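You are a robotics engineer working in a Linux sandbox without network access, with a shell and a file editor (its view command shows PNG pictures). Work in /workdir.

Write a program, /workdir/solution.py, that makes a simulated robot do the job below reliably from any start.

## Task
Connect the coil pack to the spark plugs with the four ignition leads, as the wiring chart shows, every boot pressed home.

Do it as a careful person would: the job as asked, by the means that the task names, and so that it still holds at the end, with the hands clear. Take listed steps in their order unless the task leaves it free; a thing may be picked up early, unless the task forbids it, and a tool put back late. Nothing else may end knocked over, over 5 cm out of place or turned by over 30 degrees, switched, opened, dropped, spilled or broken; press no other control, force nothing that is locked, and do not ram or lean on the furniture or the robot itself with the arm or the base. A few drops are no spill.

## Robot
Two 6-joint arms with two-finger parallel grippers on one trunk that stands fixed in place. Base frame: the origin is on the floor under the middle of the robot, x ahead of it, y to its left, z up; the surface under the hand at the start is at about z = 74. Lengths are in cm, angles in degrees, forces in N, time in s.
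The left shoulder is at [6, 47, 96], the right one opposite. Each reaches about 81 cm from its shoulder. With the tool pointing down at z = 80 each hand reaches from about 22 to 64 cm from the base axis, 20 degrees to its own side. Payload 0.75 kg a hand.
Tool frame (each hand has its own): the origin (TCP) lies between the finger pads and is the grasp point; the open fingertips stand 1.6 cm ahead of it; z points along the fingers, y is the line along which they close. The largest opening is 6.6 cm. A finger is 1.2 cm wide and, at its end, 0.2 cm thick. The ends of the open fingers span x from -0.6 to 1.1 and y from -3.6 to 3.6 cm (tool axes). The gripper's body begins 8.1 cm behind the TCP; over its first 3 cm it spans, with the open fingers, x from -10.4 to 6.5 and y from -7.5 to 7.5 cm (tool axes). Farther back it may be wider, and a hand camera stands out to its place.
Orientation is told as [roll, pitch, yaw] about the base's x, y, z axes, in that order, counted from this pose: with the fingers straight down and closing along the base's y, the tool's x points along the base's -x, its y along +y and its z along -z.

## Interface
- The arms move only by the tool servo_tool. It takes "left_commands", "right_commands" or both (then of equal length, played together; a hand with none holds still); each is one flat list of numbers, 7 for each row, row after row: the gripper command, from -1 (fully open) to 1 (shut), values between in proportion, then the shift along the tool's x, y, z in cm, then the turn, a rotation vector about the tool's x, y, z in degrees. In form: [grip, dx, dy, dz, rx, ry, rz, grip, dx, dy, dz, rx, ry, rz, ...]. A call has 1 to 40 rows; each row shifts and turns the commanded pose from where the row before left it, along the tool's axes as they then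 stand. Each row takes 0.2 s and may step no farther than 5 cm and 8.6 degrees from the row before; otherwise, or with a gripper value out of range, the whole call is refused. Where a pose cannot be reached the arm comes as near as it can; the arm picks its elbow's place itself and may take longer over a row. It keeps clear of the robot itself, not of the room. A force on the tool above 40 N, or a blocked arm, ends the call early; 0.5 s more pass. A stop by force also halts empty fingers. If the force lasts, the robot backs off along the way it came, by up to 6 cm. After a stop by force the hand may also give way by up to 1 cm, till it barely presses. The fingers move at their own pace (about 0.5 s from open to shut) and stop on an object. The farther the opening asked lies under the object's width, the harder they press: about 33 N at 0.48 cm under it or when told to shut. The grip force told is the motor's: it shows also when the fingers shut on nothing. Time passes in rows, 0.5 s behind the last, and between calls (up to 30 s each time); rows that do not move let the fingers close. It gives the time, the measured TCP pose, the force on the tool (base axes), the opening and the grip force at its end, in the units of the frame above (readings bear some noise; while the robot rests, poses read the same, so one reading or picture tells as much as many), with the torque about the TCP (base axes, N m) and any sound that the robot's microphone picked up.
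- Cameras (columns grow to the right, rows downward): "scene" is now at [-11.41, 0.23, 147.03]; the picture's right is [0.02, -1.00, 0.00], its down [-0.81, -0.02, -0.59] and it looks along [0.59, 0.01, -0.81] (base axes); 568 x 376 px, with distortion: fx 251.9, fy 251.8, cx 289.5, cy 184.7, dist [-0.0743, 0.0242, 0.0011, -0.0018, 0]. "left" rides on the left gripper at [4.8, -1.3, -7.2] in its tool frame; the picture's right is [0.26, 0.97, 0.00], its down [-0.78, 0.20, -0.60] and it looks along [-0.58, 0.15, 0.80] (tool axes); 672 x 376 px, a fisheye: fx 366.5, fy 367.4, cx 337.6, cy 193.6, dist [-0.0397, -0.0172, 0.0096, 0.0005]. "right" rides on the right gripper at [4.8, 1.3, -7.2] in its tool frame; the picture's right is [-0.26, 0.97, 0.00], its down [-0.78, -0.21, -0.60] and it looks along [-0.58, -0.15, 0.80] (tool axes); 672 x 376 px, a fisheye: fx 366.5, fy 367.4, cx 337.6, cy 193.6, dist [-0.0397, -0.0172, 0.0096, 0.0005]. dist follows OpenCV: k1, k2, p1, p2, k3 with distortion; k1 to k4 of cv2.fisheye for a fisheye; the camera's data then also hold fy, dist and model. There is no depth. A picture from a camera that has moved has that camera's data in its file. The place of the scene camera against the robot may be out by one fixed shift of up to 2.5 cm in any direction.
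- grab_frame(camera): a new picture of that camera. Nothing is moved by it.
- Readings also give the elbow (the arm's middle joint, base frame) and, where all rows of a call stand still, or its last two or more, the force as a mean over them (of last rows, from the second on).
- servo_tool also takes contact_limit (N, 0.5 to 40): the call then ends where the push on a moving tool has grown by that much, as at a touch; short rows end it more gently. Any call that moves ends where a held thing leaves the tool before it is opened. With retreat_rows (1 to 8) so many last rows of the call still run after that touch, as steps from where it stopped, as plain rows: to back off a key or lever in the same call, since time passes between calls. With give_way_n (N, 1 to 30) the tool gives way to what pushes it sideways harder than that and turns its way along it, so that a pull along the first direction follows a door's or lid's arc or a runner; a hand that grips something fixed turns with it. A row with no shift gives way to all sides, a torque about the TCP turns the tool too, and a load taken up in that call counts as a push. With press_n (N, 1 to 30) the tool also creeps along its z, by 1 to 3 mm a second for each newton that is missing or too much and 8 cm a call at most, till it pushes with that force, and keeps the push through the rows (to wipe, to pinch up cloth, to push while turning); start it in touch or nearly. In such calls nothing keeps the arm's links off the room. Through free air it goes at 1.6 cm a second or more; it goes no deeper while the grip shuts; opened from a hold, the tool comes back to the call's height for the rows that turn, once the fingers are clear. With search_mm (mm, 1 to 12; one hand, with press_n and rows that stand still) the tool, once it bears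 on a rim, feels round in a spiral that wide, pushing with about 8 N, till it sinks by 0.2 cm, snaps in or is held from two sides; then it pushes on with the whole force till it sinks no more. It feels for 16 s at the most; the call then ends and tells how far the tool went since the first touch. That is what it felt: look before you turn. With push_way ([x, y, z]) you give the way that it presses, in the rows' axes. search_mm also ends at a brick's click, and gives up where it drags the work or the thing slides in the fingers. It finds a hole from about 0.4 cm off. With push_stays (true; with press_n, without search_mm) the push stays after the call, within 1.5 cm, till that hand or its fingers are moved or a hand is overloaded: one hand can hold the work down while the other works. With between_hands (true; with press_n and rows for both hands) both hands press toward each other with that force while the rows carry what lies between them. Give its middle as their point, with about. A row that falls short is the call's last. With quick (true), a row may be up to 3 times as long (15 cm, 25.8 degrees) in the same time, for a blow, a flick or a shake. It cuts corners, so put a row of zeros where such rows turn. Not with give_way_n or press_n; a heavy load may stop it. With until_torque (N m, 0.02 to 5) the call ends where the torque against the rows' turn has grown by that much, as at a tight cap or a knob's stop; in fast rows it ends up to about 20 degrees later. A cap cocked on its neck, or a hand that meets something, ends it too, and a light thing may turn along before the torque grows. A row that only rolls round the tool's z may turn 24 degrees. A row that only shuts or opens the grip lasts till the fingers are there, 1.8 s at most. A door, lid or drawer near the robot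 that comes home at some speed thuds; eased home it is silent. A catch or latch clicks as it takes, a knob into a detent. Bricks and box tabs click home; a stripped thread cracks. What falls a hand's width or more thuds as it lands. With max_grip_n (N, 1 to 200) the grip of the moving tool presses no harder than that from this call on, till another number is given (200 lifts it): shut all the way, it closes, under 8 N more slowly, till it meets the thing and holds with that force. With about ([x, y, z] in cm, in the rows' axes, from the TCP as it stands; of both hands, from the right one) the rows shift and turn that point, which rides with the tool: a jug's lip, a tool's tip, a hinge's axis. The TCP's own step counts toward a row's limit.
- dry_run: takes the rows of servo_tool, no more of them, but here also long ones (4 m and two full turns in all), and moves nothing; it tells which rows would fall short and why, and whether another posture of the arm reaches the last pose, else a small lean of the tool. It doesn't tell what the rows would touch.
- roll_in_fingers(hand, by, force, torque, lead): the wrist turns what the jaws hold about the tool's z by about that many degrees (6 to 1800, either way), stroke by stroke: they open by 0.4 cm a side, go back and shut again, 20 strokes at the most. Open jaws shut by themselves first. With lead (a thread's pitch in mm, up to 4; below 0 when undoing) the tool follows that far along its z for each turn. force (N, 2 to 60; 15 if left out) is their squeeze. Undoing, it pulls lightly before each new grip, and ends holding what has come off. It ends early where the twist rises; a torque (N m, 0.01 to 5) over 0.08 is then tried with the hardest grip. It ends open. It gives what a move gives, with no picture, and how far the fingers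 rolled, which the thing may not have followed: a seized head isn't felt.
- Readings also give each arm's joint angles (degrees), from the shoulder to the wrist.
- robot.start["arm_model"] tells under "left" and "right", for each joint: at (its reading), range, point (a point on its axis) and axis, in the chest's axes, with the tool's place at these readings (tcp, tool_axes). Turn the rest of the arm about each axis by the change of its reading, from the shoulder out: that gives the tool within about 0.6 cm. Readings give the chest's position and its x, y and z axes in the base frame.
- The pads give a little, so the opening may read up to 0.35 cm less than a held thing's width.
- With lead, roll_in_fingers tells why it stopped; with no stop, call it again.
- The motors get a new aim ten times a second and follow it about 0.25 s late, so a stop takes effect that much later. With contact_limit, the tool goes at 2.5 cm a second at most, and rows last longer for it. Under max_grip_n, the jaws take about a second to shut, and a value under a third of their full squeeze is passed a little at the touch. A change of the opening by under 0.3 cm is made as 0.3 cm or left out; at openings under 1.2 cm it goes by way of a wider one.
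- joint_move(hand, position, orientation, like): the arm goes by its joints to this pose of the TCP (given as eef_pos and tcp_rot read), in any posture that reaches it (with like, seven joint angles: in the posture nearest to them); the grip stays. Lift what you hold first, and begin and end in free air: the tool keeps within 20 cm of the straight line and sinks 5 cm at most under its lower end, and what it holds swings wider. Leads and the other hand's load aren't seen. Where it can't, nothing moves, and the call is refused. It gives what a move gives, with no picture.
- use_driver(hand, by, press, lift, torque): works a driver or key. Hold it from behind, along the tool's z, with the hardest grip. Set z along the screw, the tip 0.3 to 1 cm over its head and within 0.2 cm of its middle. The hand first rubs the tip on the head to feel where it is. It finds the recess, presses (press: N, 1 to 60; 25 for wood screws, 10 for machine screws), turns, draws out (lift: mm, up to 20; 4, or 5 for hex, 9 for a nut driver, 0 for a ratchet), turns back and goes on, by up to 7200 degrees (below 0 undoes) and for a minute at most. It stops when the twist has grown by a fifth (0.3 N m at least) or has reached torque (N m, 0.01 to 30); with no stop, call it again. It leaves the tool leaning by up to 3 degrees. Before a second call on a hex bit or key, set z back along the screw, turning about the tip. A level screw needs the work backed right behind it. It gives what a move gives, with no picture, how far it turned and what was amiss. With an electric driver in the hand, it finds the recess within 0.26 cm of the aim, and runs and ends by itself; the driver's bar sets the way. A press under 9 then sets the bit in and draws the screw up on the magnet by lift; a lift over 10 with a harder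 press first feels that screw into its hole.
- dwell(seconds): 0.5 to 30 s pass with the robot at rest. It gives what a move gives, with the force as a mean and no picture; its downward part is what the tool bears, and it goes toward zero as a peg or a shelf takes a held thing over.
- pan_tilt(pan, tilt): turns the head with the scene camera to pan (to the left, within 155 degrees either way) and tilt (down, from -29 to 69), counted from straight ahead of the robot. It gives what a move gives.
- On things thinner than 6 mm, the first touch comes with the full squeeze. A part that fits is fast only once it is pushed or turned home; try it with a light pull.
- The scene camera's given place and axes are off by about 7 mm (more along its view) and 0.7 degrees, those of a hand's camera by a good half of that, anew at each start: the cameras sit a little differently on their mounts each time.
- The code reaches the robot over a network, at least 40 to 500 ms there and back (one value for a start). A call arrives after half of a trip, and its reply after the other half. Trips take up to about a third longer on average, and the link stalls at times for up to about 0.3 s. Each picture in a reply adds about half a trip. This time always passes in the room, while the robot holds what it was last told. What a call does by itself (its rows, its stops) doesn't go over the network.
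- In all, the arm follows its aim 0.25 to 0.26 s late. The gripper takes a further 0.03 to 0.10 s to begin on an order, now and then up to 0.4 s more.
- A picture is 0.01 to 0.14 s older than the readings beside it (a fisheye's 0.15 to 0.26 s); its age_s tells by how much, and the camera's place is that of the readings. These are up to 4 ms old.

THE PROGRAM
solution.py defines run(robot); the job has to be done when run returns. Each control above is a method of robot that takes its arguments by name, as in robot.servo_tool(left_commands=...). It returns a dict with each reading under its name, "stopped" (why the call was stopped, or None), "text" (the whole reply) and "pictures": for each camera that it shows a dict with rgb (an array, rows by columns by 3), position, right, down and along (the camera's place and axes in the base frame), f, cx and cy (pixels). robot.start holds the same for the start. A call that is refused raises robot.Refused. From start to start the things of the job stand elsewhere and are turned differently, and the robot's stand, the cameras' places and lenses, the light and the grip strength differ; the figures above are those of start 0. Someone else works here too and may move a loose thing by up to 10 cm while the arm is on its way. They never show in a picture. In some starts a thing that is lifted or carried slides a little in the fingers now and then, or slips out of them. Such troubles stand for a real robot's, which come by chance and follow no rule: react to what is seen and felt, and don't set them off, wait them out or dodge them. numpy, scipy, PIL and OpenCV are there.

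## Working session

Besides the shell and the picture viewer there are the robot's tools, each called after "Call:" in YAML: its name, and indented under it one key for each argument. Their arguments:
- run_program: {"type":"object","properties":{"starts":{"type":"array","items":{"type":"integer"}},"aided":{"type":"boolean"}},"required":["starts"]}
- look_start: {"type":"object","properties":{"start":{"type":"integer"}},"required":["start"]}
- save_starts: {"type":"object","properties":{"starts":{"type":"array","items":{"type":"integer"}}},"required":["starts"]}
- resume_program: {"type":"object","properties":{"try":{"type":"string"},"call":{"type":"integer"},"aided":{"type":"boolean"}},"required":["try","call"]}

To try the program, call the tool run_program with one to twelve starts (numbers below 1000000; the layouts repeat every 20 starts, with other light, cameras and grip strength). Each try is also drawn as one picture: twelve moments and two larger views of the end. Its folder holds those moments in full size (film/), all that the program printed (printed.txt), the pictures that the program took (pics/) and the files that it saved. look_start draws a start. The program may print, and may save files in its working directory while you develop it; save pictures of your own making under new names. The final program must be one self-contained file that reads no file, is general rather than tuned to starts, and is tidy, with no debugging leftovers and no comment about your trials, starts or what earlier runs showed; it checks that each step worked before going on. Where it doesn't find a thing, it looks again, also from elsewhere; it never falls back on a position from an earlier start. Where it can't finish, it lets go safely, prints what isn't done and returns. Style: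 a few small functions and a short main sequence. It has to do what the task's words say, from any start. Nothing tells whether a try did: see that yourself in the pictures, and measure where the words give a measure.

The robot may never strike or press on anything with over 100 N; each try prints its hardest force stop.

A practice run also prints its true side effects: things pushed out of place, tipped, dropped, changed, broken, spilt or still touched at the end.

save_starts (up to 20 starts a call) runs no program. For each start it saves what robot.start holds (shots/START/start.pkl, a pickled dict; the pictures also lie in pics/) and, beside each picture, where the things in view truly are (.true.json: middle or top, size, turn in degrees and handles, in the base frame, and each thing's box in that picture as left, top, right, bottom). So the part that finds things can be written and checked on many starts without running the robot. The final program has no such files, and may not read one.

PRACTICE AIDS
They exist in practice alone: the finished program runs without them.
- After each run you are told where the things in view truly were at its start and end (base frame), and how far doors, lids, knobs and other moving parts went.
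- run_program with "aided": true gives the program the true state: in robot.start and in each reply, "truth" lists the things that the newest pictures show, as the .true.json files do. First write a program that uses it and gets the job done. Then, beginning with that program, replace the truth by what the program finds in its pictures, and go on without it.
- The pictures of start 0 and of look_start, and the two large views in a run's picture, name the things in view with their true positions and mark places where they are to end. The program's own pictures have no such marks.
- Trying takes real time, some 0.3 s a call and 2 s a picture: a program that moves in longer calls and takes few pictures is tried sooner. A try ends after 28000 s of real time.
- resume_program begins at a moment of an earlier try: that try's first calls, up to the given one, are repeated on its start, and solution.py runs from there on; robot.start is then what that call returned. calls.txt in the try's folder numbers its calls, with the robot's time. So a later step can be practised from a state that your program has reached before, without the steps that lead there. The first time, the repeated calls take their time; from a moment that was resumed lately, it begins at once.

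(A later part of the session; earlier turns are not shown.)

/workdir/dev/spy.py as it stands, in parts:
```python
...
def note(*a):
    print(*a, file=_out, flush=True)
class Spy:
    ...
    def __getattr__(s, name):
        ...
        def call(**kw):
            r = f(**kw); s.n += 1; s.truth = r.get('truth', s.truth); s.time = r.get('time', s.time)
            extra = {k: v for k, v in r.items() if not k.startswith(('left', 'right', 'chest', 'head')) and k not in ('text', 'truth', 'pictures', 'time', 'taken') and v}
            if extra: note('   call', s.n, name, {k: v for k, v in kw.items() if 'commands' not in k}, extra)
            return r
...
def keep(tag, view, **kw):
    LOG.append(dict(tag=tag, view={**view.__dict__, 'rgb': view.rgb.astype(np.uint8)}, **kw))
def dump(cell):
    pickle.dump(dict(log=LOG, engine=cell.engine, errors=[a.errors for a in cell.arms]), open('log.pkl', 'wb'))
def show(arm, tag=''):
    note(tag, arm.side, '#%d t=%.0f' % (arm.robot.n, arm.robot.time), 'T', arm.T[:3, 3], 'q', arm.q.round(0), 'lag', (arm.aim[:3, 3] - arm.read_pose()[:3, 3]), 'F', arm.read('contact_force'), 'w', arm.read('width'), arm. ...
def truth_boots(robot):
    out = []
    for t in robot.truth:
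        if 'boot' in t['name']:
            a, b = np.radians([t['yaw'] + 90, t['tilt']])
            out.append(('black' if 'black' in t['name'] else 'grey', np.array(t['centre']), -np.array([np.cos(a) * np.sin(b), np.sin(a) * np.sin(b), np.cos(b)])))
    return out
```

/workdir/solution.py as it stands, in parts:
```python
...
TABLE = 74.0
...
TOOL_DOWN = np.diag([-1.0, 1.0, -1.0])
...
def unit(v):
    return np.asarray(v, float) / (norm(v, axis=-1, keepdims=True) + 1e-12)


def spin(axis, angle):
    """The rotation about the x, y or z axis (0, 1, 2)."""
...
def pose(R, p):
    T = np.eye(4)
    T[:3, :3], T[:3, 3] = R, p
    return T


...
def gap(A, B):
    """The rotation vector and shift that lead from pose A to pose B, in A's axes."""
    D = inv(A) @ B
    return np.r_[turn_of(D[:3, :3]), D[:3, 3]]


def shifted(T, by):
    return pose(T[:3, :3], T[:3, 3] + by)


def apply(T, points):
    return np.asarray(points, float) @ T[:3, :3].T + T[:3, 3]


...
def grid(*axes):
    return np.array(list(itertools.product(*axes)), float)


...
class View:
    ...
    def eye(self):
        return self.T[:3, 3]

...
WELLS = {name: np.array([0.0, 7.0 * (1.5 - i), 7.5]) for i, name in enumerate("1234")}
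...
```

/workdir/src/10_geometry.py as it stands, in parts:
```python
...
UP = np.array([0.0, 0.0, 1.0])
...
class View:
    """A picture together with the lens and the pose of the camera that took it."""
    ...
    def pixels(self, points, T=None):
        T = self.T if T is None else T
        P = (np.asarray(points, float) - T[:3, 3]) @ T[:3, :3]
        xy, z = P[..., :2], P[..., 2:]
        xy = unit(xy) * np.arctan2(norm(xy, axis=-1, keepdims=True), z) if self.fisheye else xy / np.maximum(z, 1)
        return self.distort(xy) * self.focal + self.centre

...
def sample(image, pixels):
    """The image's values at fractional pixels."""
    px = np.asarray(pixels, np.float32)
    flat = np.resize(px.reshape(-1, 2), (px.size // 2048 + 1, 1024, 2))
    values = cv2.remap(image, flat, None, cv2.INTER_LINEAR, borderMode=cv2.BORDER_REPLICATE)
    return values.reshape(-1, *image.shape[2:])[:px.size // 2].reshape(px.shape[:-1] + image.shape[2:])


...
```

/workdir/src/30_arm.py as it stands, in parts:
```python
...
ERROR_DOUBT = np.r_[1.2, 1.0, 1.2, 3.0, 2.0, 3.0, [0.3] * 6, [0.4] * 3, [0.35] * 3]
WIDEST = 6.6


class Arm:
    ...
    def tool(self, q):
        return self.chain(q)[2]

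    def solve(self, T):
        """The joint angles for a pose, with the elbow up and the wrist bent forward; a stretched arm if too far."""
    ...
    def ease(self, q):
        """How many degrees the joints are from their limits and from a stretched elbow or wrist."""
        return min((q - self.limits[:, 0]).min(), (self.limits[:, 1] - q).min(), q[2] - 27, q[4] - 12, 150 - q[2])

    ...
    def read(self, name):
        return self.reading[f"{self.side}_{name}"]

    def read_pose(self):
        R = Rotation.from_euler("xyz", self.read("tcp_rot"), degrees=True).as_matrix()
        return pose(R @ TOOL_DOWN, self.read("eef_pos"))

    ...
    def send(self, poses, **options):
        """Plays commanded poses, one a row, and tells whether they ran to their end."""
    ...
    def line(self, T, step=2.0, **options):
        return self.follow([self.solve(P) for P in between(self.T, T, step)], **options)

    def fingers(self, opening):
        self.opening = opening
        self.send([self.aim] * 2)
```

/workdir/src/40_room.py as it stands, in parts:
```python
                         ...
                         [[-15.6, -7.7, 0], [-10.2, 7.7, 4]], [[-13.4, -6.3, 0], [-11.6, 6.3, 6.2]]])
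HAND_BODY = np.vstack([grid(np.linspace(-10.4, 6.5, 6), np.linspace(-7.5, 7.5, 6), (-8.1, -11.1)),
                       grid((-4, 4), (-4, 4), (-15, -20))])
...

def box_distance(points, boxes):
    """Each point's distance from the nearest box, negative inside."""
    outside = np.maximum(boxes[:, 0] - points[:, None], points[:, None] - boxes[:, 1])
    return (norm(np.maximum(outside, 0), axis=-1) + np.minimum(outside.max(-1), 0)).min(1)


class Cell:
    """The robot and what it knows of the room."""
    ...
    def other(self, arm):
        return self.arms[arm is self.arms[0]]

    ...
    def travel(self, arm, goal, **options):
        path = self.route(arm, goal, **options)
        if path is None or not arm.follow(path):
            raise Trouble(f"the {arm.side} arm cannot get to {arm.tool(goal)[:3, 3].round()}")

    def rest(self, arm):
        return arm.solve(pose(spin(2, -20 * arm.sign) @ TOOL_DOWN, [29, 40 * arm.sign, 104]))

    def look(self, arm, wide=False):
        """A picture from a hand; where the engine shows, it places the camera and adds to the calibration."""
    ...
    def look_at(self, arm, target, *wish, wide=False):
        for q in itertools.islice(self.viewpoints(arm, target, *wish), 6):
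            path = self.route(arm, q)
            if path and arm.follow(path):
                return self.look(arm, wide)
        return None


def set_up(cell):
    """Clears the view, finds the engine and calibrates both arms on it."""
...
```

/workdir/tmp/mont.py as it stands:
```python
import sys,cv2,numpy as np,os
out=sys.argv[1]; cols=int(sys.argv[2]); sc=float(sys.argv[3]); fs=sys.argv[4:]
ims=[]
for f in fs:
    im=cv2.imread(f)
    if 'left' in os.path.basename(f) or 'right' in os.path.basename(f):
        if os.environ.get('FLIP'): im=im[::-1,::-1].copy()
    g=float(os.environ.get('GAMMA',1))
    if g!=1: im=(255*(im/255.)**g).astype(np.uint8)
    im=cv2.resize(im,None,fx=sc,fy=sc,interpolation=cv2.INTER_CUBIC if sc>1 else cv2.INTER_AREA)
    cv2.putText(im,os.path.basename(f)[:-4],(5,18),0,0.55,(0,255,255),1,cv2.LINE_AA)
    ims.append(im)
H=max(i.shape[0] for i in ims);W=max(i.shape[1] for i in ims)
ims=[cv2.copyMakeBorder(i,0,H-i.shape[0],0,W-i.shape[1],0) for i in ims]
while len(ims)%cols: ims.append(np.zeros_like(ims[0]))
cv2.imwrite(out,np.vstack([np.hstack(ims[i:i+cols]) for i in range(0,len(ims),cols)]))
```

Call:
run_program:
  starts: [0]
  aided: true

```text
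start 0: the program ran to its end; ended at 187 s after 99 calls; force stops 0; side effects: none; picture: runs/006_start0/film.png
truly, at the start (base frame, cm): blue ignition lead middle [43.3, 34.2, 74.8]; long black boot middle [32.2, 41.9, 75.3], turned -114.0 degrees; short grey boot middle [31.6, 36.1, 74.9], turned -112.0 degrees; blue ignition lead middle [42.9, 29.5, 74.8]; long black boot middle [29.6, 31.4, 75.3], turned -87.0 degrees; short grey boot middle [31.4, 26.8, 74.8], turned -88.0 degrees; blue ignition lead middle [43.0, -22.0, 74.6]; long black boot middle [29.5, -23.5, 75.3], turned -74.0 degrees; short grey boot middle [32.7, -27.6, 74.8], turned -74.0 degrees; blue ignition lead middle [35.9, -32.2, 74.6]; long black boot middle [22.7, -29.2, 75.3], turned -93.0 degrees; short grey boot middle [24.4, -34.1, 74.8], turned -93.0 degrees; wiring chart middle [62.4, -4.7, 87.3], turned -92.0 degrees
truly, at the end (base frame, cm): blue ignition lead middle [43.3, 34.2, 74.8]; long black boot middle [32.2, 41.9, 75.3], turned -114.0 degrees; short grey boot middle [31.6, 36.1, 74.9], turned -112.0 degrees; blue ignition lead middle [42.9, 29.5, 74.8]; long black boot middle [29.6, 31.4, 75.3], turned -87.0 degrees; short grey boot middle [31.4, 26.8, 74.8], turned -88.0 degrees; blue ignition lead middle [43.0, -22.0, 74.6]; long black boot middle [29.5, -23.5, 75.3], turned -74.0 degrees; short grey boot middle [32.7, -27.6, 74.8], turned -74.0 degrees; blue ignition lead middle [35.9, -32.2, 74.6]; long black boot middle [22.7, -29.2, 75.3], turned -93.0 degrees; short grey boot middle [24.4, -34.1, 74.8], turned -93.0 degrees; wiring chart middle [62.4, -4.7, 87.3], turned -92.0 degrees
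```

```bash
cd /workdir; R=$(ls -d runs/*/ | tail -1); cut -c1-260 $R/notes.txt; P=$R/pics; python3 tmp/mont.py tmp/a.png 3 0.75 $(ls -tr $P/*.png | sort | tail -16 | sed -n '2,16p')
```

```text
[43.39  0.22] [0.   0.   0.06] 14 48 88.7
[ 1.07  0.52 -0.35 -4.07 -0.59  3.5  -0.11  0.25  0.22  0.13  0.08 -0.   -0.17  0.37  0.16  0.23 -0.13  0.05]
[ 0.02 -0.19  0.26  0.46 -1.96  0.06 -0.08 -0.07  0.01  0.03  0.02 -0.   -0.2   0.02  0.04 -0.15 -0.2   0.74]
[('black', array([32.2, 41.9, 75.3]), array([-0.91,  0.41, -0.  ])), ('grey', array([31.6, 36.1, 74.9]), array([-0.92,  0.37, -0.09])), ('black', array([29.6, 31.4, 75.3]), array([-1.  , -0.05, -0.  ])), ('grey', array([31.4, 26.8, 74.8]), array([-1.  , -0.03,
 right #51 t=93 T [ 27.   -23.25  83.06] q [ 50.  14. 121.  -3.  53.  24.] lag [-0.06  0.14 -0.07] F [-4.1, -4.9, 1.6] w 6.6 0.2
 right #54 t=98 T [ 28.43 -27.47  81.99] q [ 40.   3. 141.   6.  22. -73.] lag [-0.1  -0.35  0.08] F [5.3, 5.4, -3.0] w 6.6 0.1
 right #57 t=105 T [ 27.51 -20.4   82.53] q [ 54.  18. 115.  -6.  55.  80.] lag [-0.18  0.11 -0.09] F [-4.0, -6.3, 1.6] w 6.6 0.0
 right #60 t=110 T [ 29.03 -23.43  82.55] q [ 57.  18. 117. -23.  58. -41.] lag [-0.46 -0.18 -0.18] F [1.1, 2.5, 1.7] w 6.6 0.1
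 right #63 t=115 T [ 32.17 -26.86  83.03] q [  33.    9.  129.   13.   37. -135.] lag [-0.13 -0.29  0.22] F [5.4, 4.9, -3.2] w 6.6 0.1
 right #66 t=121 T [ 30.21 -27.23  82.63] q [ 41.  13. 122.  -4.  51.  16.] lag [-0.06  0.02 -0.14] F [-4.3, -5.5, 0.9] w 6.6 0.0
 right #69 t=127 T [ 31.59 -31.54  81.52] q [ 28.   4. 141.  14.  23. -92.] lag [-0.06 -0.39  0.05] F [2.8, 3.2, -4.2] w 6.6 0.1
 right #72 t=134 T [ 30.65 -24.53  82.09] q [ 46.  17. 117.  -7.  53.  73.] lag [-0.12  0.14 -0.15] F [-3.8, -4.2, 0.5] w 6.6 0.1
 right #75 t=140 T [ 32.14 -27.48  82.09] q [ 49.  17. 121. -26.  54. -46.] lag [-0.37 -0.22 -0.23] F [2.8, 2.0, 1.1] w 6.6 0.1
 right #78 t=144 T [ 35.32 -30.87  82.62] q [  24.   11.  127.   14.   39. -145.] lag [-0.08 -0.38  0.13] F [6.4, 4.8, -2.7] w 6.6 0.1
 left #86 t=163 T [ 26.81  15.2  101.47] q [  39.  -16.  135.   74.   37. -128.] lag [-0.12 -0.17 -0.49] F [1.6, 0.5, 3.9] w 6.6 0.1
 left #89 t=169 T [ 19.69  11.09 113.09] q [ 73. -11.  93.  -9.  72. -23.] lag [ 0.1  -0.39  0.2 ] F [-0.5, 6.9, -6.5] w 6.6 0.1
 left #96 t=182 T [ 27.03  15.07 101.04] q [  39.  -15.  134.   73.   37. -128.] lag [-0.21  0.05 -0.07] F [7.3, -3.5, 1.9] w 6.6 0.1
 left #99 t=187 T [ 19.95  11.13 113.14] q [ 73. -11.  93.  -9.  72. -23.] lag [-0.04 -0.34  0.18] F [-0.7, 4.8, -3.9] w 6.6 0.0
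```

View /workdir/tmp/a.png

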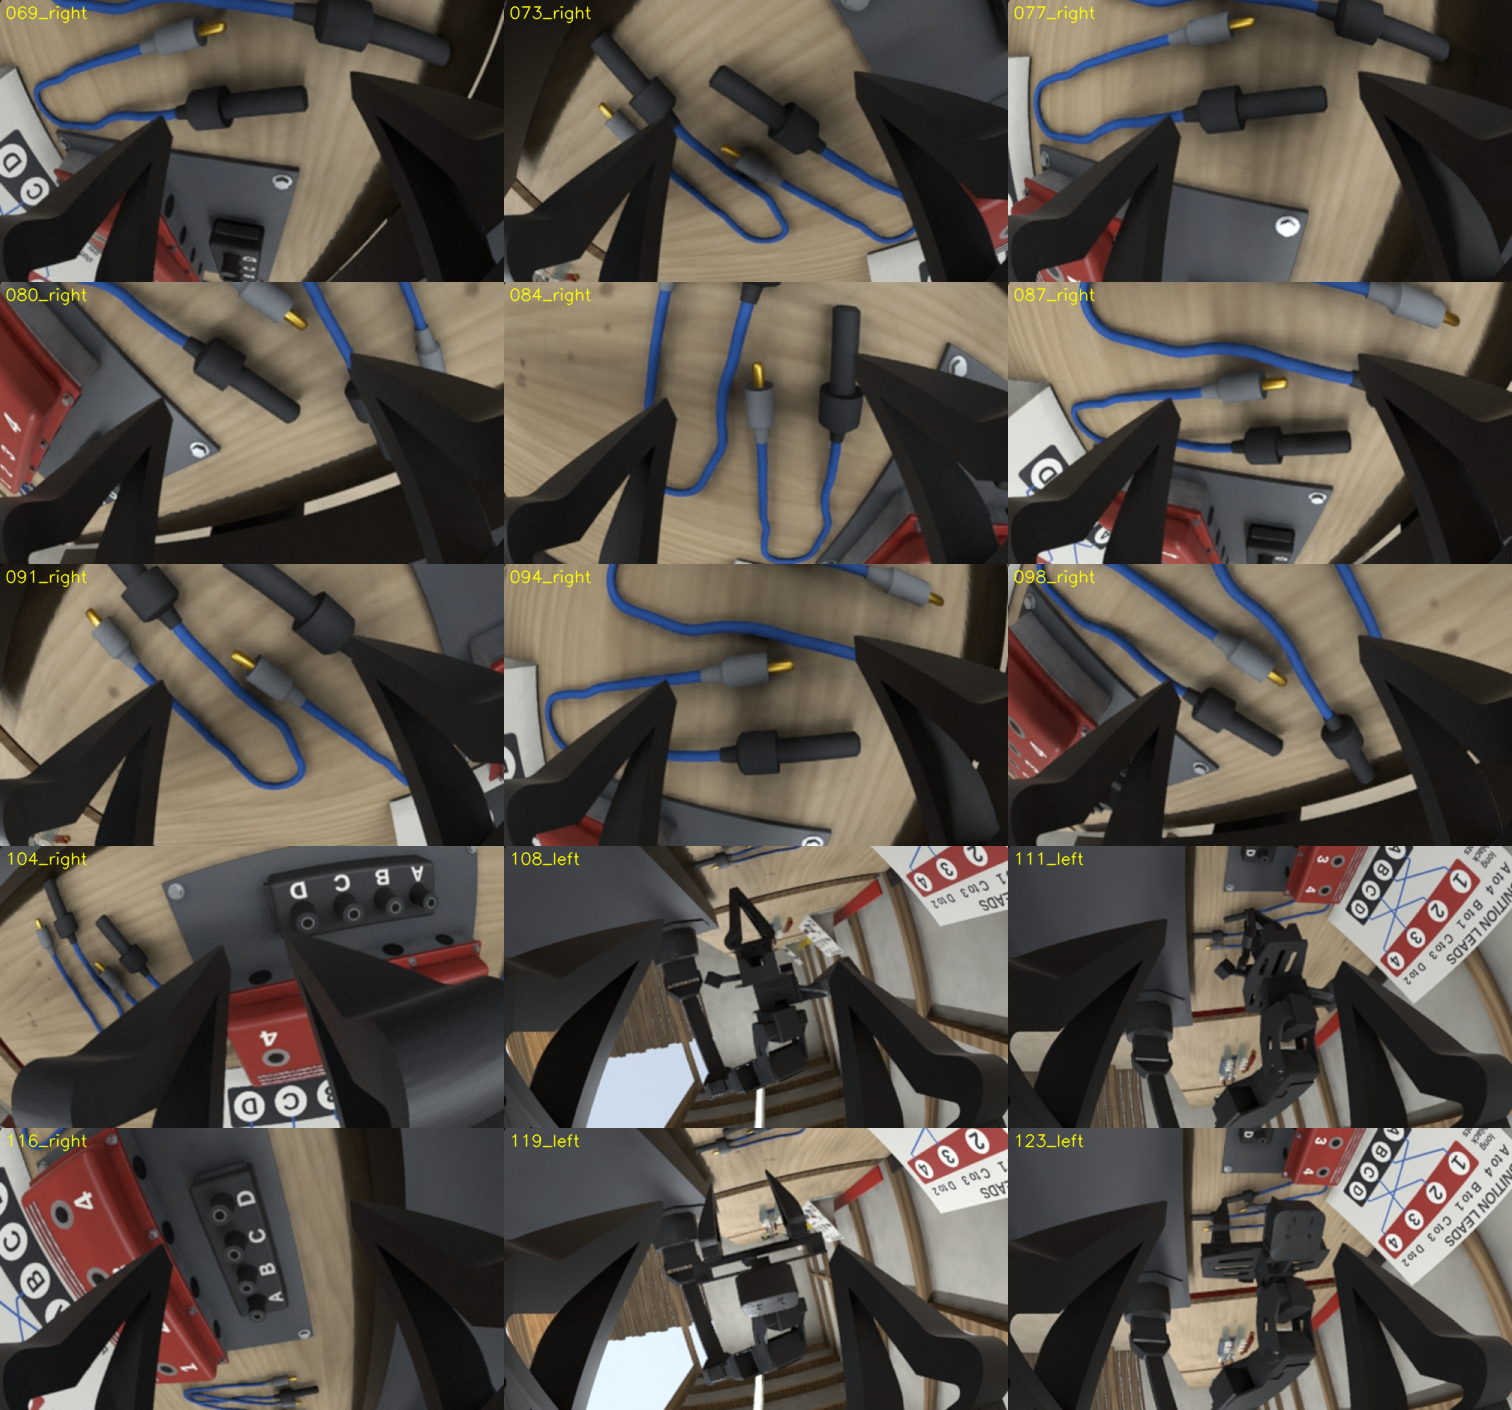

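```bash
cd /workdir; cat > dev/load.py <<'E'
import pickle,time,glob,sys,os
exec(''.join(open(f).read() for f in sorted(glob.glob('/workdir/src/[1-8]*.py'))))
np.set_printoptions(linewidth=200,suppress=True,precision=2)
def mk(d):
    v=View.__new__(View);v.__dict__.update(d);v.rgb=v.rgb.astype(np.float32);return v
def load(run):
    D=pickle.load(open(f'/workdir/runs/{run}/log.pkl','rb'))
    for l in D['log']:
        if 'view' in l:l['view']=mk(l['view'])
    return D
def save(name,im): cv2.imwrite(name,np.clip(im,0,255).astype(np.uint8)[...,::-1])
def gam(im,g=.6): return 255*(np.clip(im,0,255)/255)**g
def ortho(v,o,a,b,ra,rb,res,g=.6,lines=1):
    u=np.arange(ra[0]*res,ra[1]*res+1)/res;w=np.arange(rb[0]*res,rb[1]*res+1)/res
    im=np.ascontiguousarray(gam(sample(v.rgb,v.pixels(o+u[None,:,None]*a+w[:,None,None]*b)),g)).astype(np.uint8)
    if lines:
        for i in range(int(np.ceil(ra[0])),int(ra[1])+1):
            for j in range(int(np.ceil(rb[0])),int(rb[1])+1):
                if i%lines==0 and j%lines==0: cv2.circle(im,(int((i-ra[0])*res),int((j-rb[0])*res)),2 if i==0 or j==0 else 1,(0,255,0) if i%5 and j%5 else (255,0,0),-1)
    return im
def tile(ims,cols):
    H=max(i.shape[0] for i in ims)+2;W=max(i.shape[1] for i in ims)+2
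    ims=[np.pad(i,((0,H-i.shape[0]),(0,W-i.shape[1]),(0,0))) for i in ims]
    while len(ims)%cols: ims.append(np.zeros_like(ims[0]))
    return np.vstack([np.hstack(ims[i:i+cols]) for i in range(0,len(ims),cols)])
E
cat > tmp/t.py <<'E'
exec(open('dev/load.py').read())
D=load('006_start0');H=[l for l in D['log'] if l['tag']=='hand']
T=H[0]['T'];a=ortho(H[0]['view'],T[:3,3],T[:3,0],T[:3,2],(-12,9),(-22,3),24,.5)
T=H[2]['T'];b=ortho(H[2]['view'],T[:3,3],T[:3,1],T[:3,2],(-11,11),(-22,3),24,.5)
B=[l for l in D['log'] if l['tag']=='boot'];ims=[]
for i,k in ((3,4),(1,4),(8,5),(6,5)):
    l=B[i];_,c,d=l['truth'][k];c=c.copy();c[2]=75.3 if k==4 else 74.85
    ims.append(ortho(l['view'],c,-d,np.cross(UP,d),(-4.5,6),(-2,2),50))
save('tmp/a.png',np.vstack([tile([a,b],2)[:,:1054],tile(ims,2)[:,:1054]]))
E
python3 tmp/t.py
```

```text
(no output)
```

View /workdir/tmp/a.png

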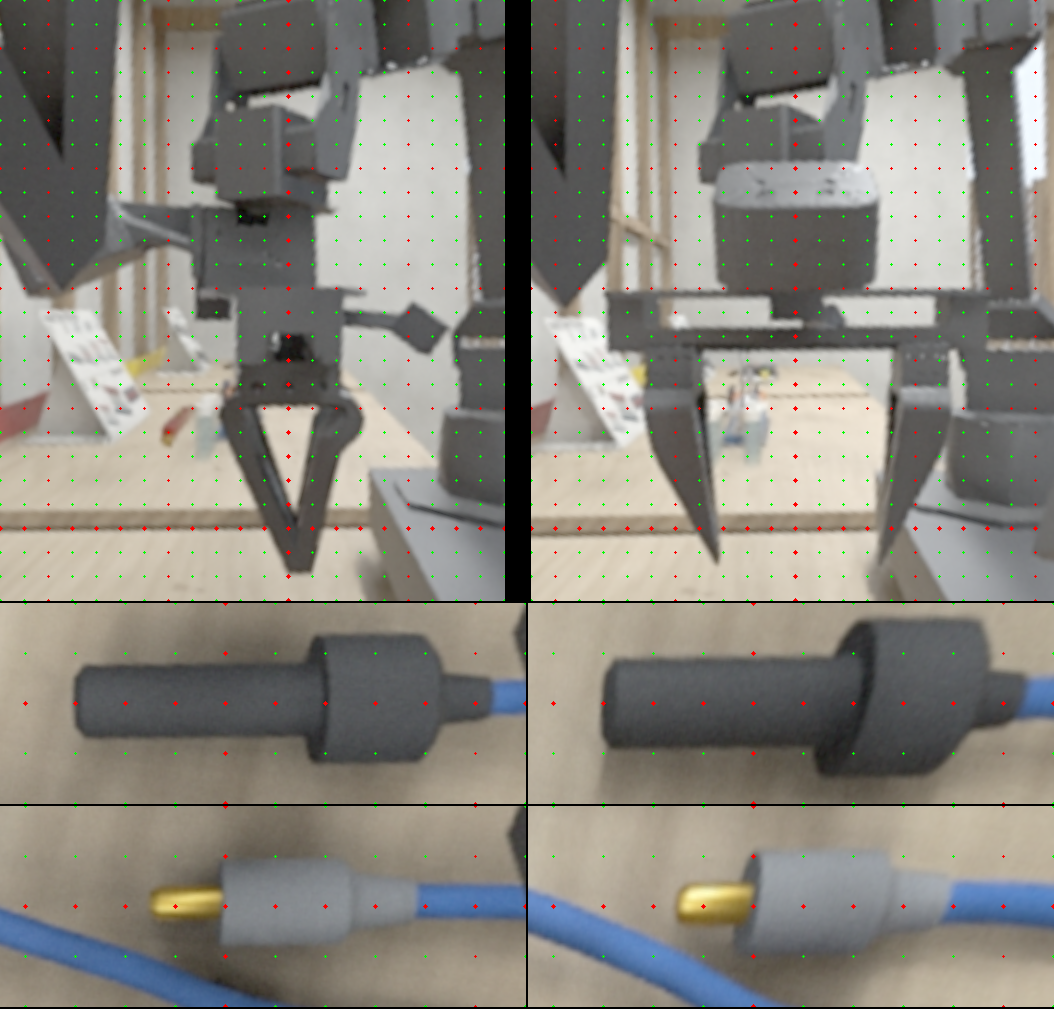

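```bash
cd /workdir; python3 - <<'E'
s=open('src/40_room.py').read()
a=s.index('HAND_BODY =');b=s.index('def box_distance')
s=s[:a]+'''HAND_BODY = np.vstack([grid((-2.3, 2.3), np.linspace(-7.7, 7.7, 7), (-7.5, -10)),  # the fingers' rail
                       grid((4.4, 6.5), (-2.2, 2.2), (-7.3, -9.3)),  # the camera
                       grid((-7, -10.4), (-3, 3), (-10, -13.5)),  # the bracket
                       grid((-3.5, 3.5), (-3.5, 3.5), (-14, -17, -20))])
FINGER = np.array([[1.6, -0.5, 1.1, 0.25], [0, -0.9, 1.5, 0.9], [-1.5, -1.4, 1.9, 1.6], [-3, -2, 2.4, 2.3],
                   [-5.3, -2.7, 3.1, 2.8]])  # sections: z, from x, to x, thickness


def finger_points(opening):
    """Corners of both fingers' sections in the tool frame."""
    return np.array([[x, side * (opening / 2 + out), z] for side in (-1, 1)
                     for z, x0, x1, thick in FINGER for x in (x0, x1) for out in (0, thick)])


'''+s[b:]
open('src/40_room.py','w').write(s)
s=open('src/30_arm.py').read()
s=s.replace('''WIDEST = 6.6
''','''PLAY = np.array([[-0.17, 0.17], [-0.65, 0.05], [-0.15, 0.25]])  # the least lead that moves the first three joints
WIDEST = 6.6
''')
s+='''
    def settle(self, point, goal, within=0.08, tries=8):
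        """Works a point of the tool frame onto the goal in spite of the joints' friction. Returns what is left."""
        for attempt in range(tries + 1):
            q = self.q
            here = apply(self.tool(q), point)
            if norm(goal - here) < within or attempt == tries:
                return norm(goal - here)
            J = np.array([apply(self.tool(q + d), point) - here for d in np.eye(6)[:3]]).T
            need = np.linalg.solve(J, goal - here)
            ordered, read = self.solve(self.aim), self.solve(self.read_pose())
            lead = (ordered - read)[:3]
            lead = np.where(need > 0, np.maximum(lead, PLAY[:, 1]), np.minimum(lead, PLAY[:, 0]))
            ordered[:3] = np.where(np.abs(need) * norm(J, axis=0) > within / 2, read[:3] + need + lead, ordered[:3])
            self.send([self.tool(ordered)])
'''
open('src/30_arm.py','w').write(s)
E
cat > dev/exp4.py <<'E'
LEN={'black':3.0,'grey':1.5};GRIP={'black':6.05,'grey':2.8}
def tb(robot,kind,near):
    k,c,d=min([b for b in truth_boots(robot) if b[0]==kind],key=lambda b:norm(b[1]-near))
    return c+d*LEN[kind],d
def pick(cell,arm,kind,near,alpha=35):
    robot=cell.robot
    tip,d=tb(robot,kind,near);G=tip-d*GRIP[kind];n=unit(-UP+d*d[2]);a=np.radians(alpha)
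    z=np.cos(a)*n+np.sin(a)*d;x=np.cos(a)*d-np.sin(a)*n;Rm=np.column_stack([x,np.cross(z,x),z])
    T=pose(Rm,G-Rm@[.35,0,.3]);low=apply(T,finger_points(3))[:,2].min();T=shifted(T,-z*max(0,TABLE+.1-low)/-z[2])
    note('grip in tool',apply(inv(T),G),'q',arm.solve(T),arm.ease(arm.solve(T)))
    arm.opening=4.2 if kind=='black' else 3.4
    cell.travel(arm,arm.solve(shifted(T,5*UP)));keep('above',cell.look(arm),T=arm.T,truth=truth_boots(robot));show(arm,'above')
    arm.line(shifted(T,1.0*UP),step=1.5);show(arm,'near');note(arm.settle(np.zeros(3),T[:3,3],.1));show(arm,'settled')
    arm.fingers(0);show(arm,'shut');keep('shut',cell.look(arm),T=arm.T,truth=truth_boots(robot))
    arm.line(shifted(T,13*UP));show(arm,'lifted');keep('lifted',cell.look(arm),T=arm.T,truth=truth_boots(robot))
    return G
def inhand(robot,arm,kind):
    tip,d=tb(robot,kind,arm.T[:3,3]);return apply(inv(arm.T),tip),arm.T[:3,:3].T@d
def over(tip,d,hole,yaw):
    y=unit(np.array([0,1,0])-d*d[1]);A=np.column_stack([d,y,np.cross(d,y)])
    Y=spin(2,yaw)[:,1];Rm=np.column_stack([-UP,Y,np.cross(-UP,Y)])@A.T
    return pose(Rm,hole-Rm@tip)
def insert(cell,arm,kind,hole,yaw,depth):
    robot=cell.robot;o=cell.other(arm)
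    tip,d=inhand(robot,arm,kind);note('inhand',tip,d)
    cell.travel(arm,arm.solve(over(tip,d,hole+3*UP,yaw)));show(arm,'hover')
    keep('watch',cell.look_at(o,hole+2*UP,-55*o.sign,30,28),T=arm.T,truth=truth_boots(robot),kind=kind)
    tip,d=inhand(robot,arm,kind);note('inhand',tip,d)
    arm.line(over(tip,d,hole+1.2*UP,yaw),step=.7);note(arm.settle(tip,hole+.5*UP));show(arm,'over')
    keep('own',cell.look(arm),T=arm.T,truth=truth_boots(robot),kind=kind);keep('watch',cell.look(o),T=arm.T,truth=truth_boots(robot),kind=kind)
    note('tip',tb(robot,kind,hole)[0]-hole,apply(arm.T,tip)-hole)
    way=(arm.aim[:3,:3].T@-UP).tolist()
    arm.send([arm.aim]*10,press_n=12,push_way=way,search_mm=4);show(arm,'search')
    note('tip',tb(robot,kind,hole)[0]-hole,apply(arm.T,tip)-hole)
    arm.send([arm.aim]*15,press_n=28,push_way=way);show(arm,'press')
    note('tip',tb(robot,kind,hole)[0]-hole,apply(arm.T,tip)-hole)
    keep('own',cell.look(arm),T=arm.T,truth=truth_boots(robot),kind=kind);keep('watch',cell.look(o),T=arm.T,truth=truth_boots(robot),kind=kind)
    arm.aim=arm.read_pose()
    arm.fingers(3.6 if kind=='black' else 2.6);show(arm,'open')
    arm.send([arm.aim@pose(np.eye(3),[0,0,-k]) for k in(1,2,4,6,8)]);show(arm,'back')
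    note('tip',tb(robot,kind,hole)[0]-hole,tb(robot,kind,hole)[1])
    keep('own',cell.look(arm),T=arm.T,truth=truth_boots(robot),kind=kind);keep('watch',cell.look(o),T=arm.T,truth=truth_boots(robot),kind=kind)
    arm.line(shifted(arm.T,8*UP))
    cell.travel(o,cell.rest(o));cell.travel(arm,cell.rest(arm));resync(arm)
    robot.grab_frame(camera='scene')
def resync(arm):
    q=arm.solve(arm.aim)
    show(arm,'before sync')
    arm.reading=arm.robot.joint_move(hand=arm.side,position=arm.aim[:3,3].tolist(),orientation=Rotation.from_matrix(arm.aim[:3,:3]@TOOL_DOWN).as_euler('xyz',degrees=True).tolist(),like=np.insert(q,2,0).tolist())
    show(arm,'after sync')
def run(robot):
    robot=Spy(robot);cell=Cell(robot)
    try:
        set_up(cell);L,R=cell.arms
        robot.grab_frame(camera='scene')
        pick(cell,R,'black',[29,-23,75])
        insert(cell,R,'black',apply(cell.engine,WELLS['4']),30,4.7)
        note(truth_boots(robot))
    except Exception: note(traceback.format_exc())
    dump(cell)
E
cat src/[1-4]*.py dev/spy.py dev/exp4.py > solution.py
cat > tmp/last.sh <<'E'
R=$(ls -d /workdir/runs/*/ | tail -1); echo $R; cut -c1-${W:-250} $R/notes.txt
E
```

```text
(no output)
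```

Call:
run_program:
  starts: [0]
  aided: true

```text
start 0: the program ran to its end; ended at 148 s after 93 calls; force stops 1, the hardest at 40 N; side effects: none; picture: runs/007_start0/film.png
truly, at the start (base frame, cm): blue ignition lead middle [43.3, 34.2, 74.8]; long black boot middle [32.2, 41.9, 75.3], turned -114.0 degrees; short grey boot middle [31.6, 36.1, 74.9], turned -112.0 degrees; blue ignition lead middle [42.9, 29.5, 74.8]; long black boot middle [29.6, 31.4, 75.3], turned -87.0 degrees; short grey boot middle [31.4, 26.8, 74.8], turned -88.0 degrees; blue ignition lead middle [43.0, -22.0, 74.6]; long black boot middle [29.5, -23.5, 75.3], turned -74.0 degrees; short grey boot middle [32.7, -27.6, 74.8], turned -74.0 degrees; blue ignition lead middle [35.9, -32.2, 74.6]; long black boot middle [22.7, -29.2, 75.3], turned -93.0 degrees; short grey boot middle [24.4, -34.1, 74.8], turned -93.0 degrees; wiring chart middle [62.4, -4.7, 87.3], turned -92.0 degrees
truly, at the end (base frame, cm): blue ignition lead middle [43.3, 34.2, 74.8]; long black boot middle [32.2, 41.9, 75.3], turned -114.0 degrees; short grey boot middle [31.6, 36.1, 74.9], turned -112.0 degrees; blue ignition lead middle [42.9, 29.5, 74.8]; long black boot middle [29.6, 31.4, 75.3], turned -87.0 degrees; short grey boot middle [31.4, 26.8, 74.8], turned -88.0 degrees; blue ignition lead middle [47.4, -12.5, 95.7]; long black boot middle [43.2, -10.4, 83.8], turned -56.0 degrees; short grey boot middle [47.2, -12.8, 83.5], turned -56.0 degrees; blue ignition lead middle [35.9, -32.2, 74.6]; long black boot middle [22.7, -29.2, 75.3], turned -93.0 degrees; short grey boot middle [24.4, -34.1, 74.8], turned -93.0 degrees
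```

```bash
cd /workdir; W=600 sh tmp/last.sh; R=$(ls -d runs/*/ | tail -1); P=$R/pics; FLIP=1 python3 tmp/mont.py tmp/a.png 3 0.75 $(ls $P/*.png | sort | tail -12)
```

```text
/workdir/runs/007_start0/
grip in tool [ 0.35 -0.    0.73] q [36.01 45.34 88.54 11.51 79.67 14.52] 17.66024471662586
above right #52 t=95 T [ 33.31 -22.67  80.82] q [36. 39. 89. 11. 85. 15.] lag [-0.2   0.2  -0.12] F [-6.0, -5.8, 1.8] w 4.22 0.0
near right #53 t=96 T [ 33.3  -22.64  76.98] q [36. 43. 89. 11. 81. 15.] lag [-0.19  0.17 -0.28] F [-5.4, -3.8, 4.2] w 4.22 0.1
0.096475183024605
settled right #56 t=98 T [ 33.11 -22.37  75.71] q [36. 46. 88. 12. 81. 15.] lag [ 0.1  -0.19  0.38] F [7.2, 6.4, -5.0] w 4.22 0.0
shut right #57 t=99 T [ 33.06 -22.42  75.68] q [36. 46. 88. 11. 81. 15.] lag [ 0.14 -0.14  0.41] F [5.8, 4.2, -0.1] w 1.6 32.9
lifted right #60 t=102 T [ 32.91 -22.51  87.78] q [36. 32. 87. 11. 95. 18.] lag [0.2  0.04 0.91] F [0.4, 0.6, -5.6] w 1.6 32.9
inhand [ 5.2  -0.11  4.22] [ 0.81 -0.02  0.58]
hover right #63 t=109 T [ 42.75 -10.65  90.19] q [  51.   18.  116. -106.   17.  119.] lag [0.31 0.16 1.  ] F [1.0, 3.8, -4.0] w 1.6 32.7
inhand [4.92 0.06 3.59] [ 0.81 -0.    0.59]
0.037922385506354205
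over right #72 t=119 T [ 43.45 -10.33  88.06] q [  51.   21.  115. -116.   18.  130.] lag [ 0.22 -0.41  0.42] F [5.2, 7.6, -3.0] w 2.45 32.8
tip [-0.25 -0.29  0.3 ] [-0.04 -0.02  0.47]
   call 77 servo_tool {'press_n': 12, 'push_way': [0.8216213636226252, 0.019598860923516037, 0.5696966030172528], 'search_mm': 4} {'stopped': 'stopped in row 10 (right hand): it sank and bears again, or is held from two sides; the commanded pose is now the measured one', 'the right tool went since the first touch': [-0.2, 0.01, -1.15], 'stopped in row 10 (right hand)': 'it sank and bears again, or is held from two sides; the commanded pose is now the measured one'}
search right #77 t=127 T [ 43.4  -10.35  86.99] q [  51.   23.  117. -131.   23.  146.] lag [0. 0. 0.] F [-3.1, -2.5, 1.8] w 2.45 33.0
tip [-0.4  -0.22 -0.69] [ 0.19  0.17 -0.6 ]
   call 78 servo_tool {'press_n': 28, 'push_way': [0.8216213636226252, 0.019598860923516037, 0.5696966030172528]} {'stopped': 'stopped in row 7 (right hand): the force on the tool passed its limit at 40 N (the readings are from after the stop); the commanded pose is now the measured one', 'stops so far': '1, the hardest at 40 N', 'stopped in row 7 (right hand)': 'the force on the tool passed its limit at 40 N (the readings are from after the stop); the commanded pose is now the measured one'}
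press right #78 t=129 T [ 43.61 -10.27  86.75] q [  51.   25.  118. -136.   26.  151.] lag [0. 0. 0.] F [-5.8, -4.1, 2.3] w 2.41 32.9
tip [-0.44 -0.26 -0.69] [ 0.59  0.41 -0.81]
   call 79 servo_tool {} {'stops so far': '1, the hardest at 40 N'}
   call 81 servo_tool {} {'stops so far': '1, the hardest at 40 N'}
   call 83 servo_tool {} {'stops so far': '1, the hardest at 40 N'}
open right #83 t=132 T [ 43.58 -10.3   86.75] q [  51.   25.  118. -136.   26.  151.] lag [0.02 0.01 0.01] F [2.3, 3.0, -2.2] w 3.64 0.0
   call 84 servo_tool {} {'stops so far': '1, the hardest at 40 N'}
back right #84 t=133 T [ 37.73 -13.71  90.51] q [  56.   11.  131. -128.   28.  146.] lag [-0.25  0.05  0.14] F [4.5, 5.6, -5.5] w 3.64 0.0
tip [-0.39 -0.23 -0.69] [-0.06 -0.04 -1.  ]
   call 85 servo_tool {} {'stops so far': '1, the hardest at 40 N'}
   call 87 servo_tool {} {'stops so far': '1, the hardest at 40 N'}
   call 89 servo_tool {} {'stops so far': '1, the hardest at 40 N'}
   call 90 servo_tool {} {'stops so far': '1, the hardest at 40 N'}
   call 91 servo_tool {} {'stops so far': '1, the hardest at 40 N'}
before sync right #91 t=147 T [ 28.68 -40.16 103.59] q [ 17. -23. 117.   0.  86.  -3.] lag [0.32 0.16 0.41] F [-0.4, 1.2, -4.2] w 3.64 0.1
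   call 92 joint_move {'hand': 'right', 'position': [28.510029445496485, -40.33233511456401, 104.08609736537781], 'orientation': [-0.37127050972327125, 1.8869774665947026, 20.051973808349633], 'like': [16.957600264983718, -22.121831686819256, 0.0, 115.9249186218635, -0.4728425706847832, 88.06117606439025, -3.07680144986195]} {'stops so far': '1, the hardest at 40 N'}
after sync right #92 t=148 T [ 28.68 -40.15 103.48] q [ 17. -22. 117.   0.  86.  -3.] lag [0.32 0.15 0.51] F [-4.9, -1.8, -3.7] w 3.64 0.0
[('black', array([32.2, 41.9, 75.3]), array([-0.91,  0.41, -0.  ])), ('grey', array([31.6, 36.1, 74.9]), array([-0.92,  0.37, -0.09])), ('black', array([29.6, 31.4, 75.3]), array([-1.  , -0.05, -0.  ])), ('grey', array([31.4, 26.8, 74.8]), array([-1.  , -0.03, -0.  ])), ('black', array([ 43.2, -10.4,  83.8]), array([-0.06, -0.04, -1.  ])), ('grey', array([ 47.2, -12.8,  83.5]), array([-0.14, -0.1 , -0.98])), ('black', array([ 22.7, -29.2,  75.3]), array([-1.  ,  0.05, -0.  ])), ('grey', array([ 24.4, -34.1,  74.8]), array([-1.  ,  0.05, -0.  ]))]
```

View /workdir/tmp/a.png

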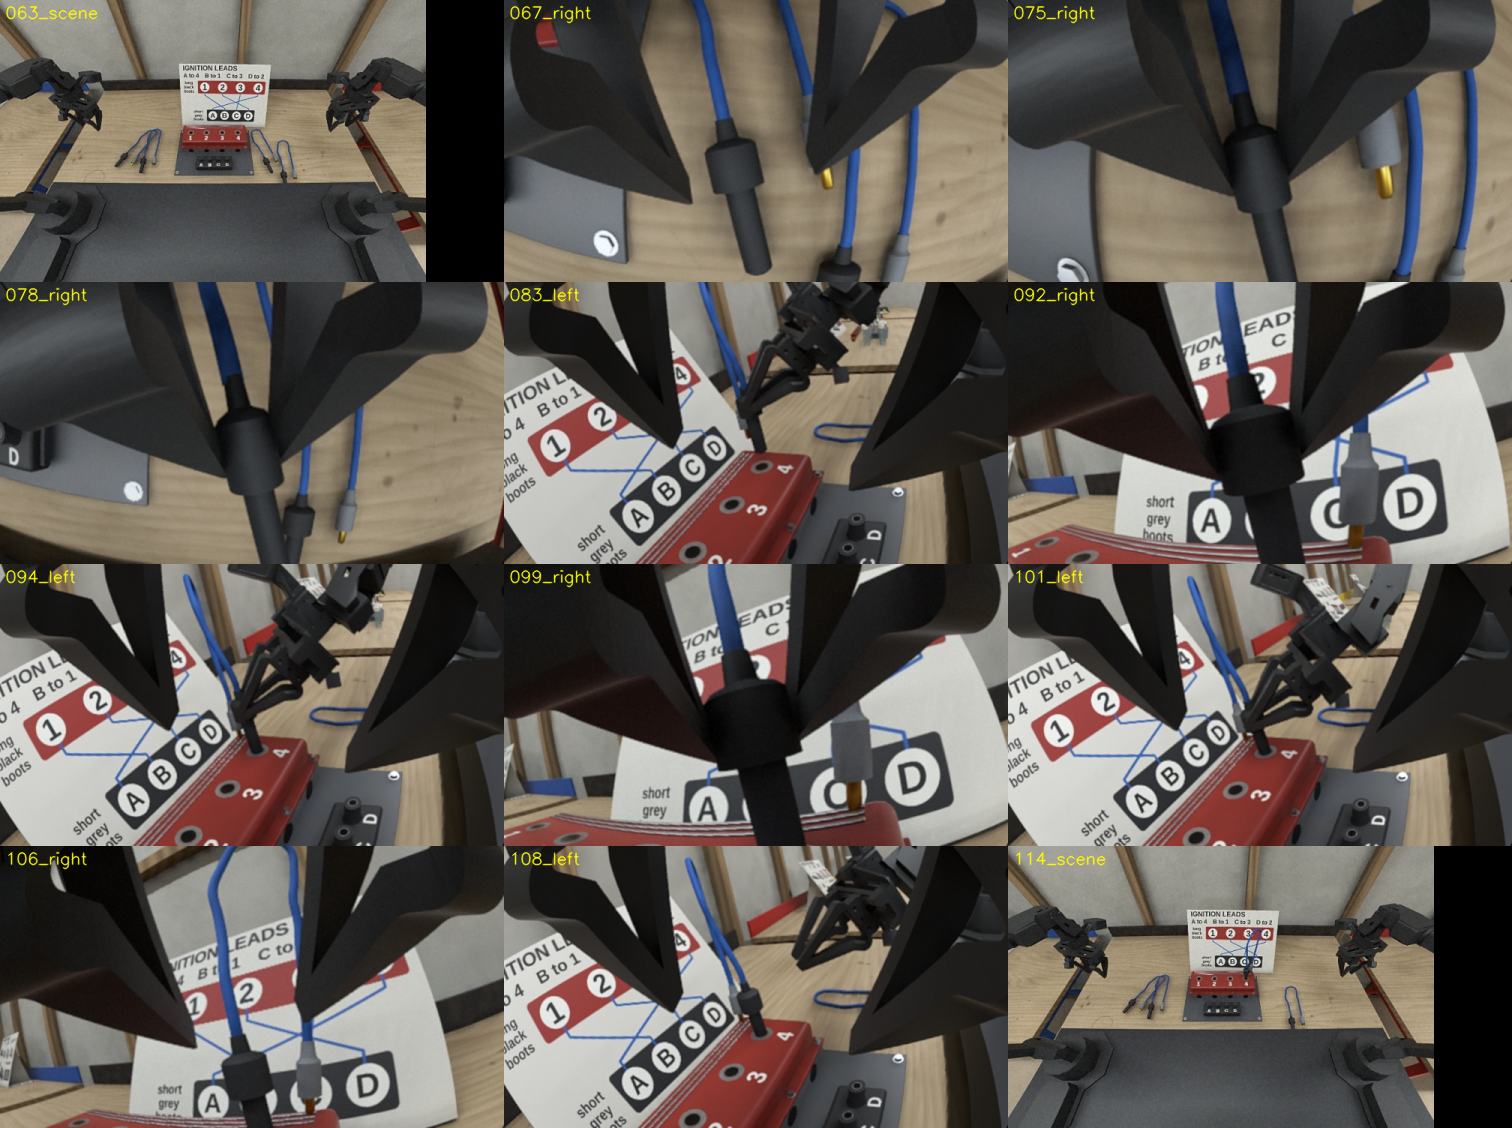

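```bash
cd /workdir; python3 - <<'E'
s=open('dev/spy.py').read()
s=s.replace("'time', 'taken') and v}","'time', 'taken', 'stops so far') and not k.startswith('stopped in') and v}")
s=s.replace("{k: v for k, v in kw.items() if 'commands' not in k}","{k: v for k, v in kw.items() if not isinstance(v, list)}")
s+='''
def restore(robot, run, start):
    D = pickle.load(open(f'/workdir/runs/{run}/log.pkl', 'rb'))
    now = robot.start
    robot.start = pickle.load(open(f'/workdir/shots/{start}/start.pkl', 'rb'))
    cell = Cell(robot); cell.engine = D['engine']; cell.calibrate = lambda: None
    for a, e in zip(cell.arms, D['errors']):
        a.errors = e; a.reading = now; a.aim = a.read_pose(); a.opening = 0 if a.read('grasp_force') > 5 else a.read('width')
    return cell
'''
open('dev/spy.py','w').write(s)
s=open('dev/exp4.py').read()
s=s[:s.index('def run(')].replace("LEN={'black':3.0,'grey':1.5}","LEN={'black':3.5,'grey':2.0};OFF=np.array([.42,.2,0])").replace("return c+d*LEN[kind],d","return c+OFF+d*LEN[kind],d")
open('dev/aid.py','w').write(s)
E
cat > dev/exp5.py <<'E'
def run(robot):
    robot=Spy(robot);cell=restore(robot,'007_start0',0);L,R=cell.arms
    hole=apply(cell.engine,WELLS['4'])
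    def st(tag):
        t,d=tb(robot,'black',hole);note(tag,'tip',t-hole,'d',d,'tcp',R.T[:3,3],'aim-read',gap(R.read_pose(),R.aim)[:3],R.aim[:3,3]-R.read_pose()[:3,3],'F',R.read('contact_force'),R.read('wrist_torque'),'w',R.read('width'))
    try:
        R.send([R.aim]);st('start')
        for i in range(8):
            ok=R.send([shifted(R.aim,-.4*UP)]+[shifted(R.aim,-.4*UP)]*2);st('down')
            if not ok:break
        robot.grab_frame(camera='left')
        R.aim=R.aim if not ok else R.aim
        for i in range(14):
            ok=R.send([shifted(R.aim,.4*UP)]*3);st('up')
            if not ok or tb(robot,'black',hole)[0][2]>hole[2]:break
        robot.grab_frame(camera='left')
    except Exception: note(traceback.format_exc())
E
cat src/[1-4]*.py dev/spy.py dev/aid.py dev/exp5.py > solution.py
```

```text
(no output)
```

Call:
resume_program:
  try: "runs/007_start0"
  call: 77
  aided: true

```text
start 0: the program ran to its end; ended at 143 s after 16 calls; force stops 1, the hardest at 41 N; side effects: ht plug is still touched; picture: runs/008_start0/film.png
truly, at the start (base frame, cm): blue ignition lead middle [43.3, 34.2, 74.8]; long black boot middle [32.2, 41.9, 75.3], turned -114.0 degrees; short grey boot middle [31.6, 36.1, 74.9], turned -112.0 degrees; blue ignition lead middle [42.9, 29.5, 74.8]; long black boot middle [29.6, 31.4, 75.3], turned -87.0 degrees; short grey boot middle [31.4, 26.8, 74.8], turned -88.0 degrees; blue ignition lead middle [43.0, -22.0, 74.6]; long black boot middle [29.5, -23.5, 75.3], turned -74.0 degrees; short grey boot middle [32.7, -27.6, 74.8], turned -74.0 degrees; blue ignition lead middle [35.9, -32.2, 74.6]; long black boot middle [22.7, -29.2, 75.3], turned -93.0 degrees; short grey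 boot middle [24.4, -34.1, 74.8], turned -93.0 degrees; wiring chart middle [62.4, -4.7, 87.3], turned -92.0 degrees
truly, at the end (base frame, cm): blue ignition lead middle [43.3, 34.2, 74.8]; long black boot middle [32.2, 41.9, 75.3], turned -114.0 degrees; short grey boot middle [31.6, 36.1, 74.9], turned -112.0 degrees; blue ignition lead middle [42.9, 29.5, 74.8]; long black boot middle [29.6, 31.4, 75.3], turned -87.0 degrees; short grey boot middle [31.4, 26.8, 74.8], turned -88.0 degrees; blue ignition lead middle [47.3, -13.4, 96.3]; long black boot middle [43.1, -10.5, 85.1], turned -56.0 degrees; short grey boot middle [46.7, -13.1, 83.7], turned -55.0 degrees; blue ignition lead middle [35.9, -32.2, 74.6]; long black boot middle [22.7, -29.2, 75.3], turned -93.0 degrees; short grey boot middle [24.4, -34.1, 74.8], turned -93.0 degrees; wiring chart middle [62.4, -4.7, 87.3], turned -92.0 degrees
```

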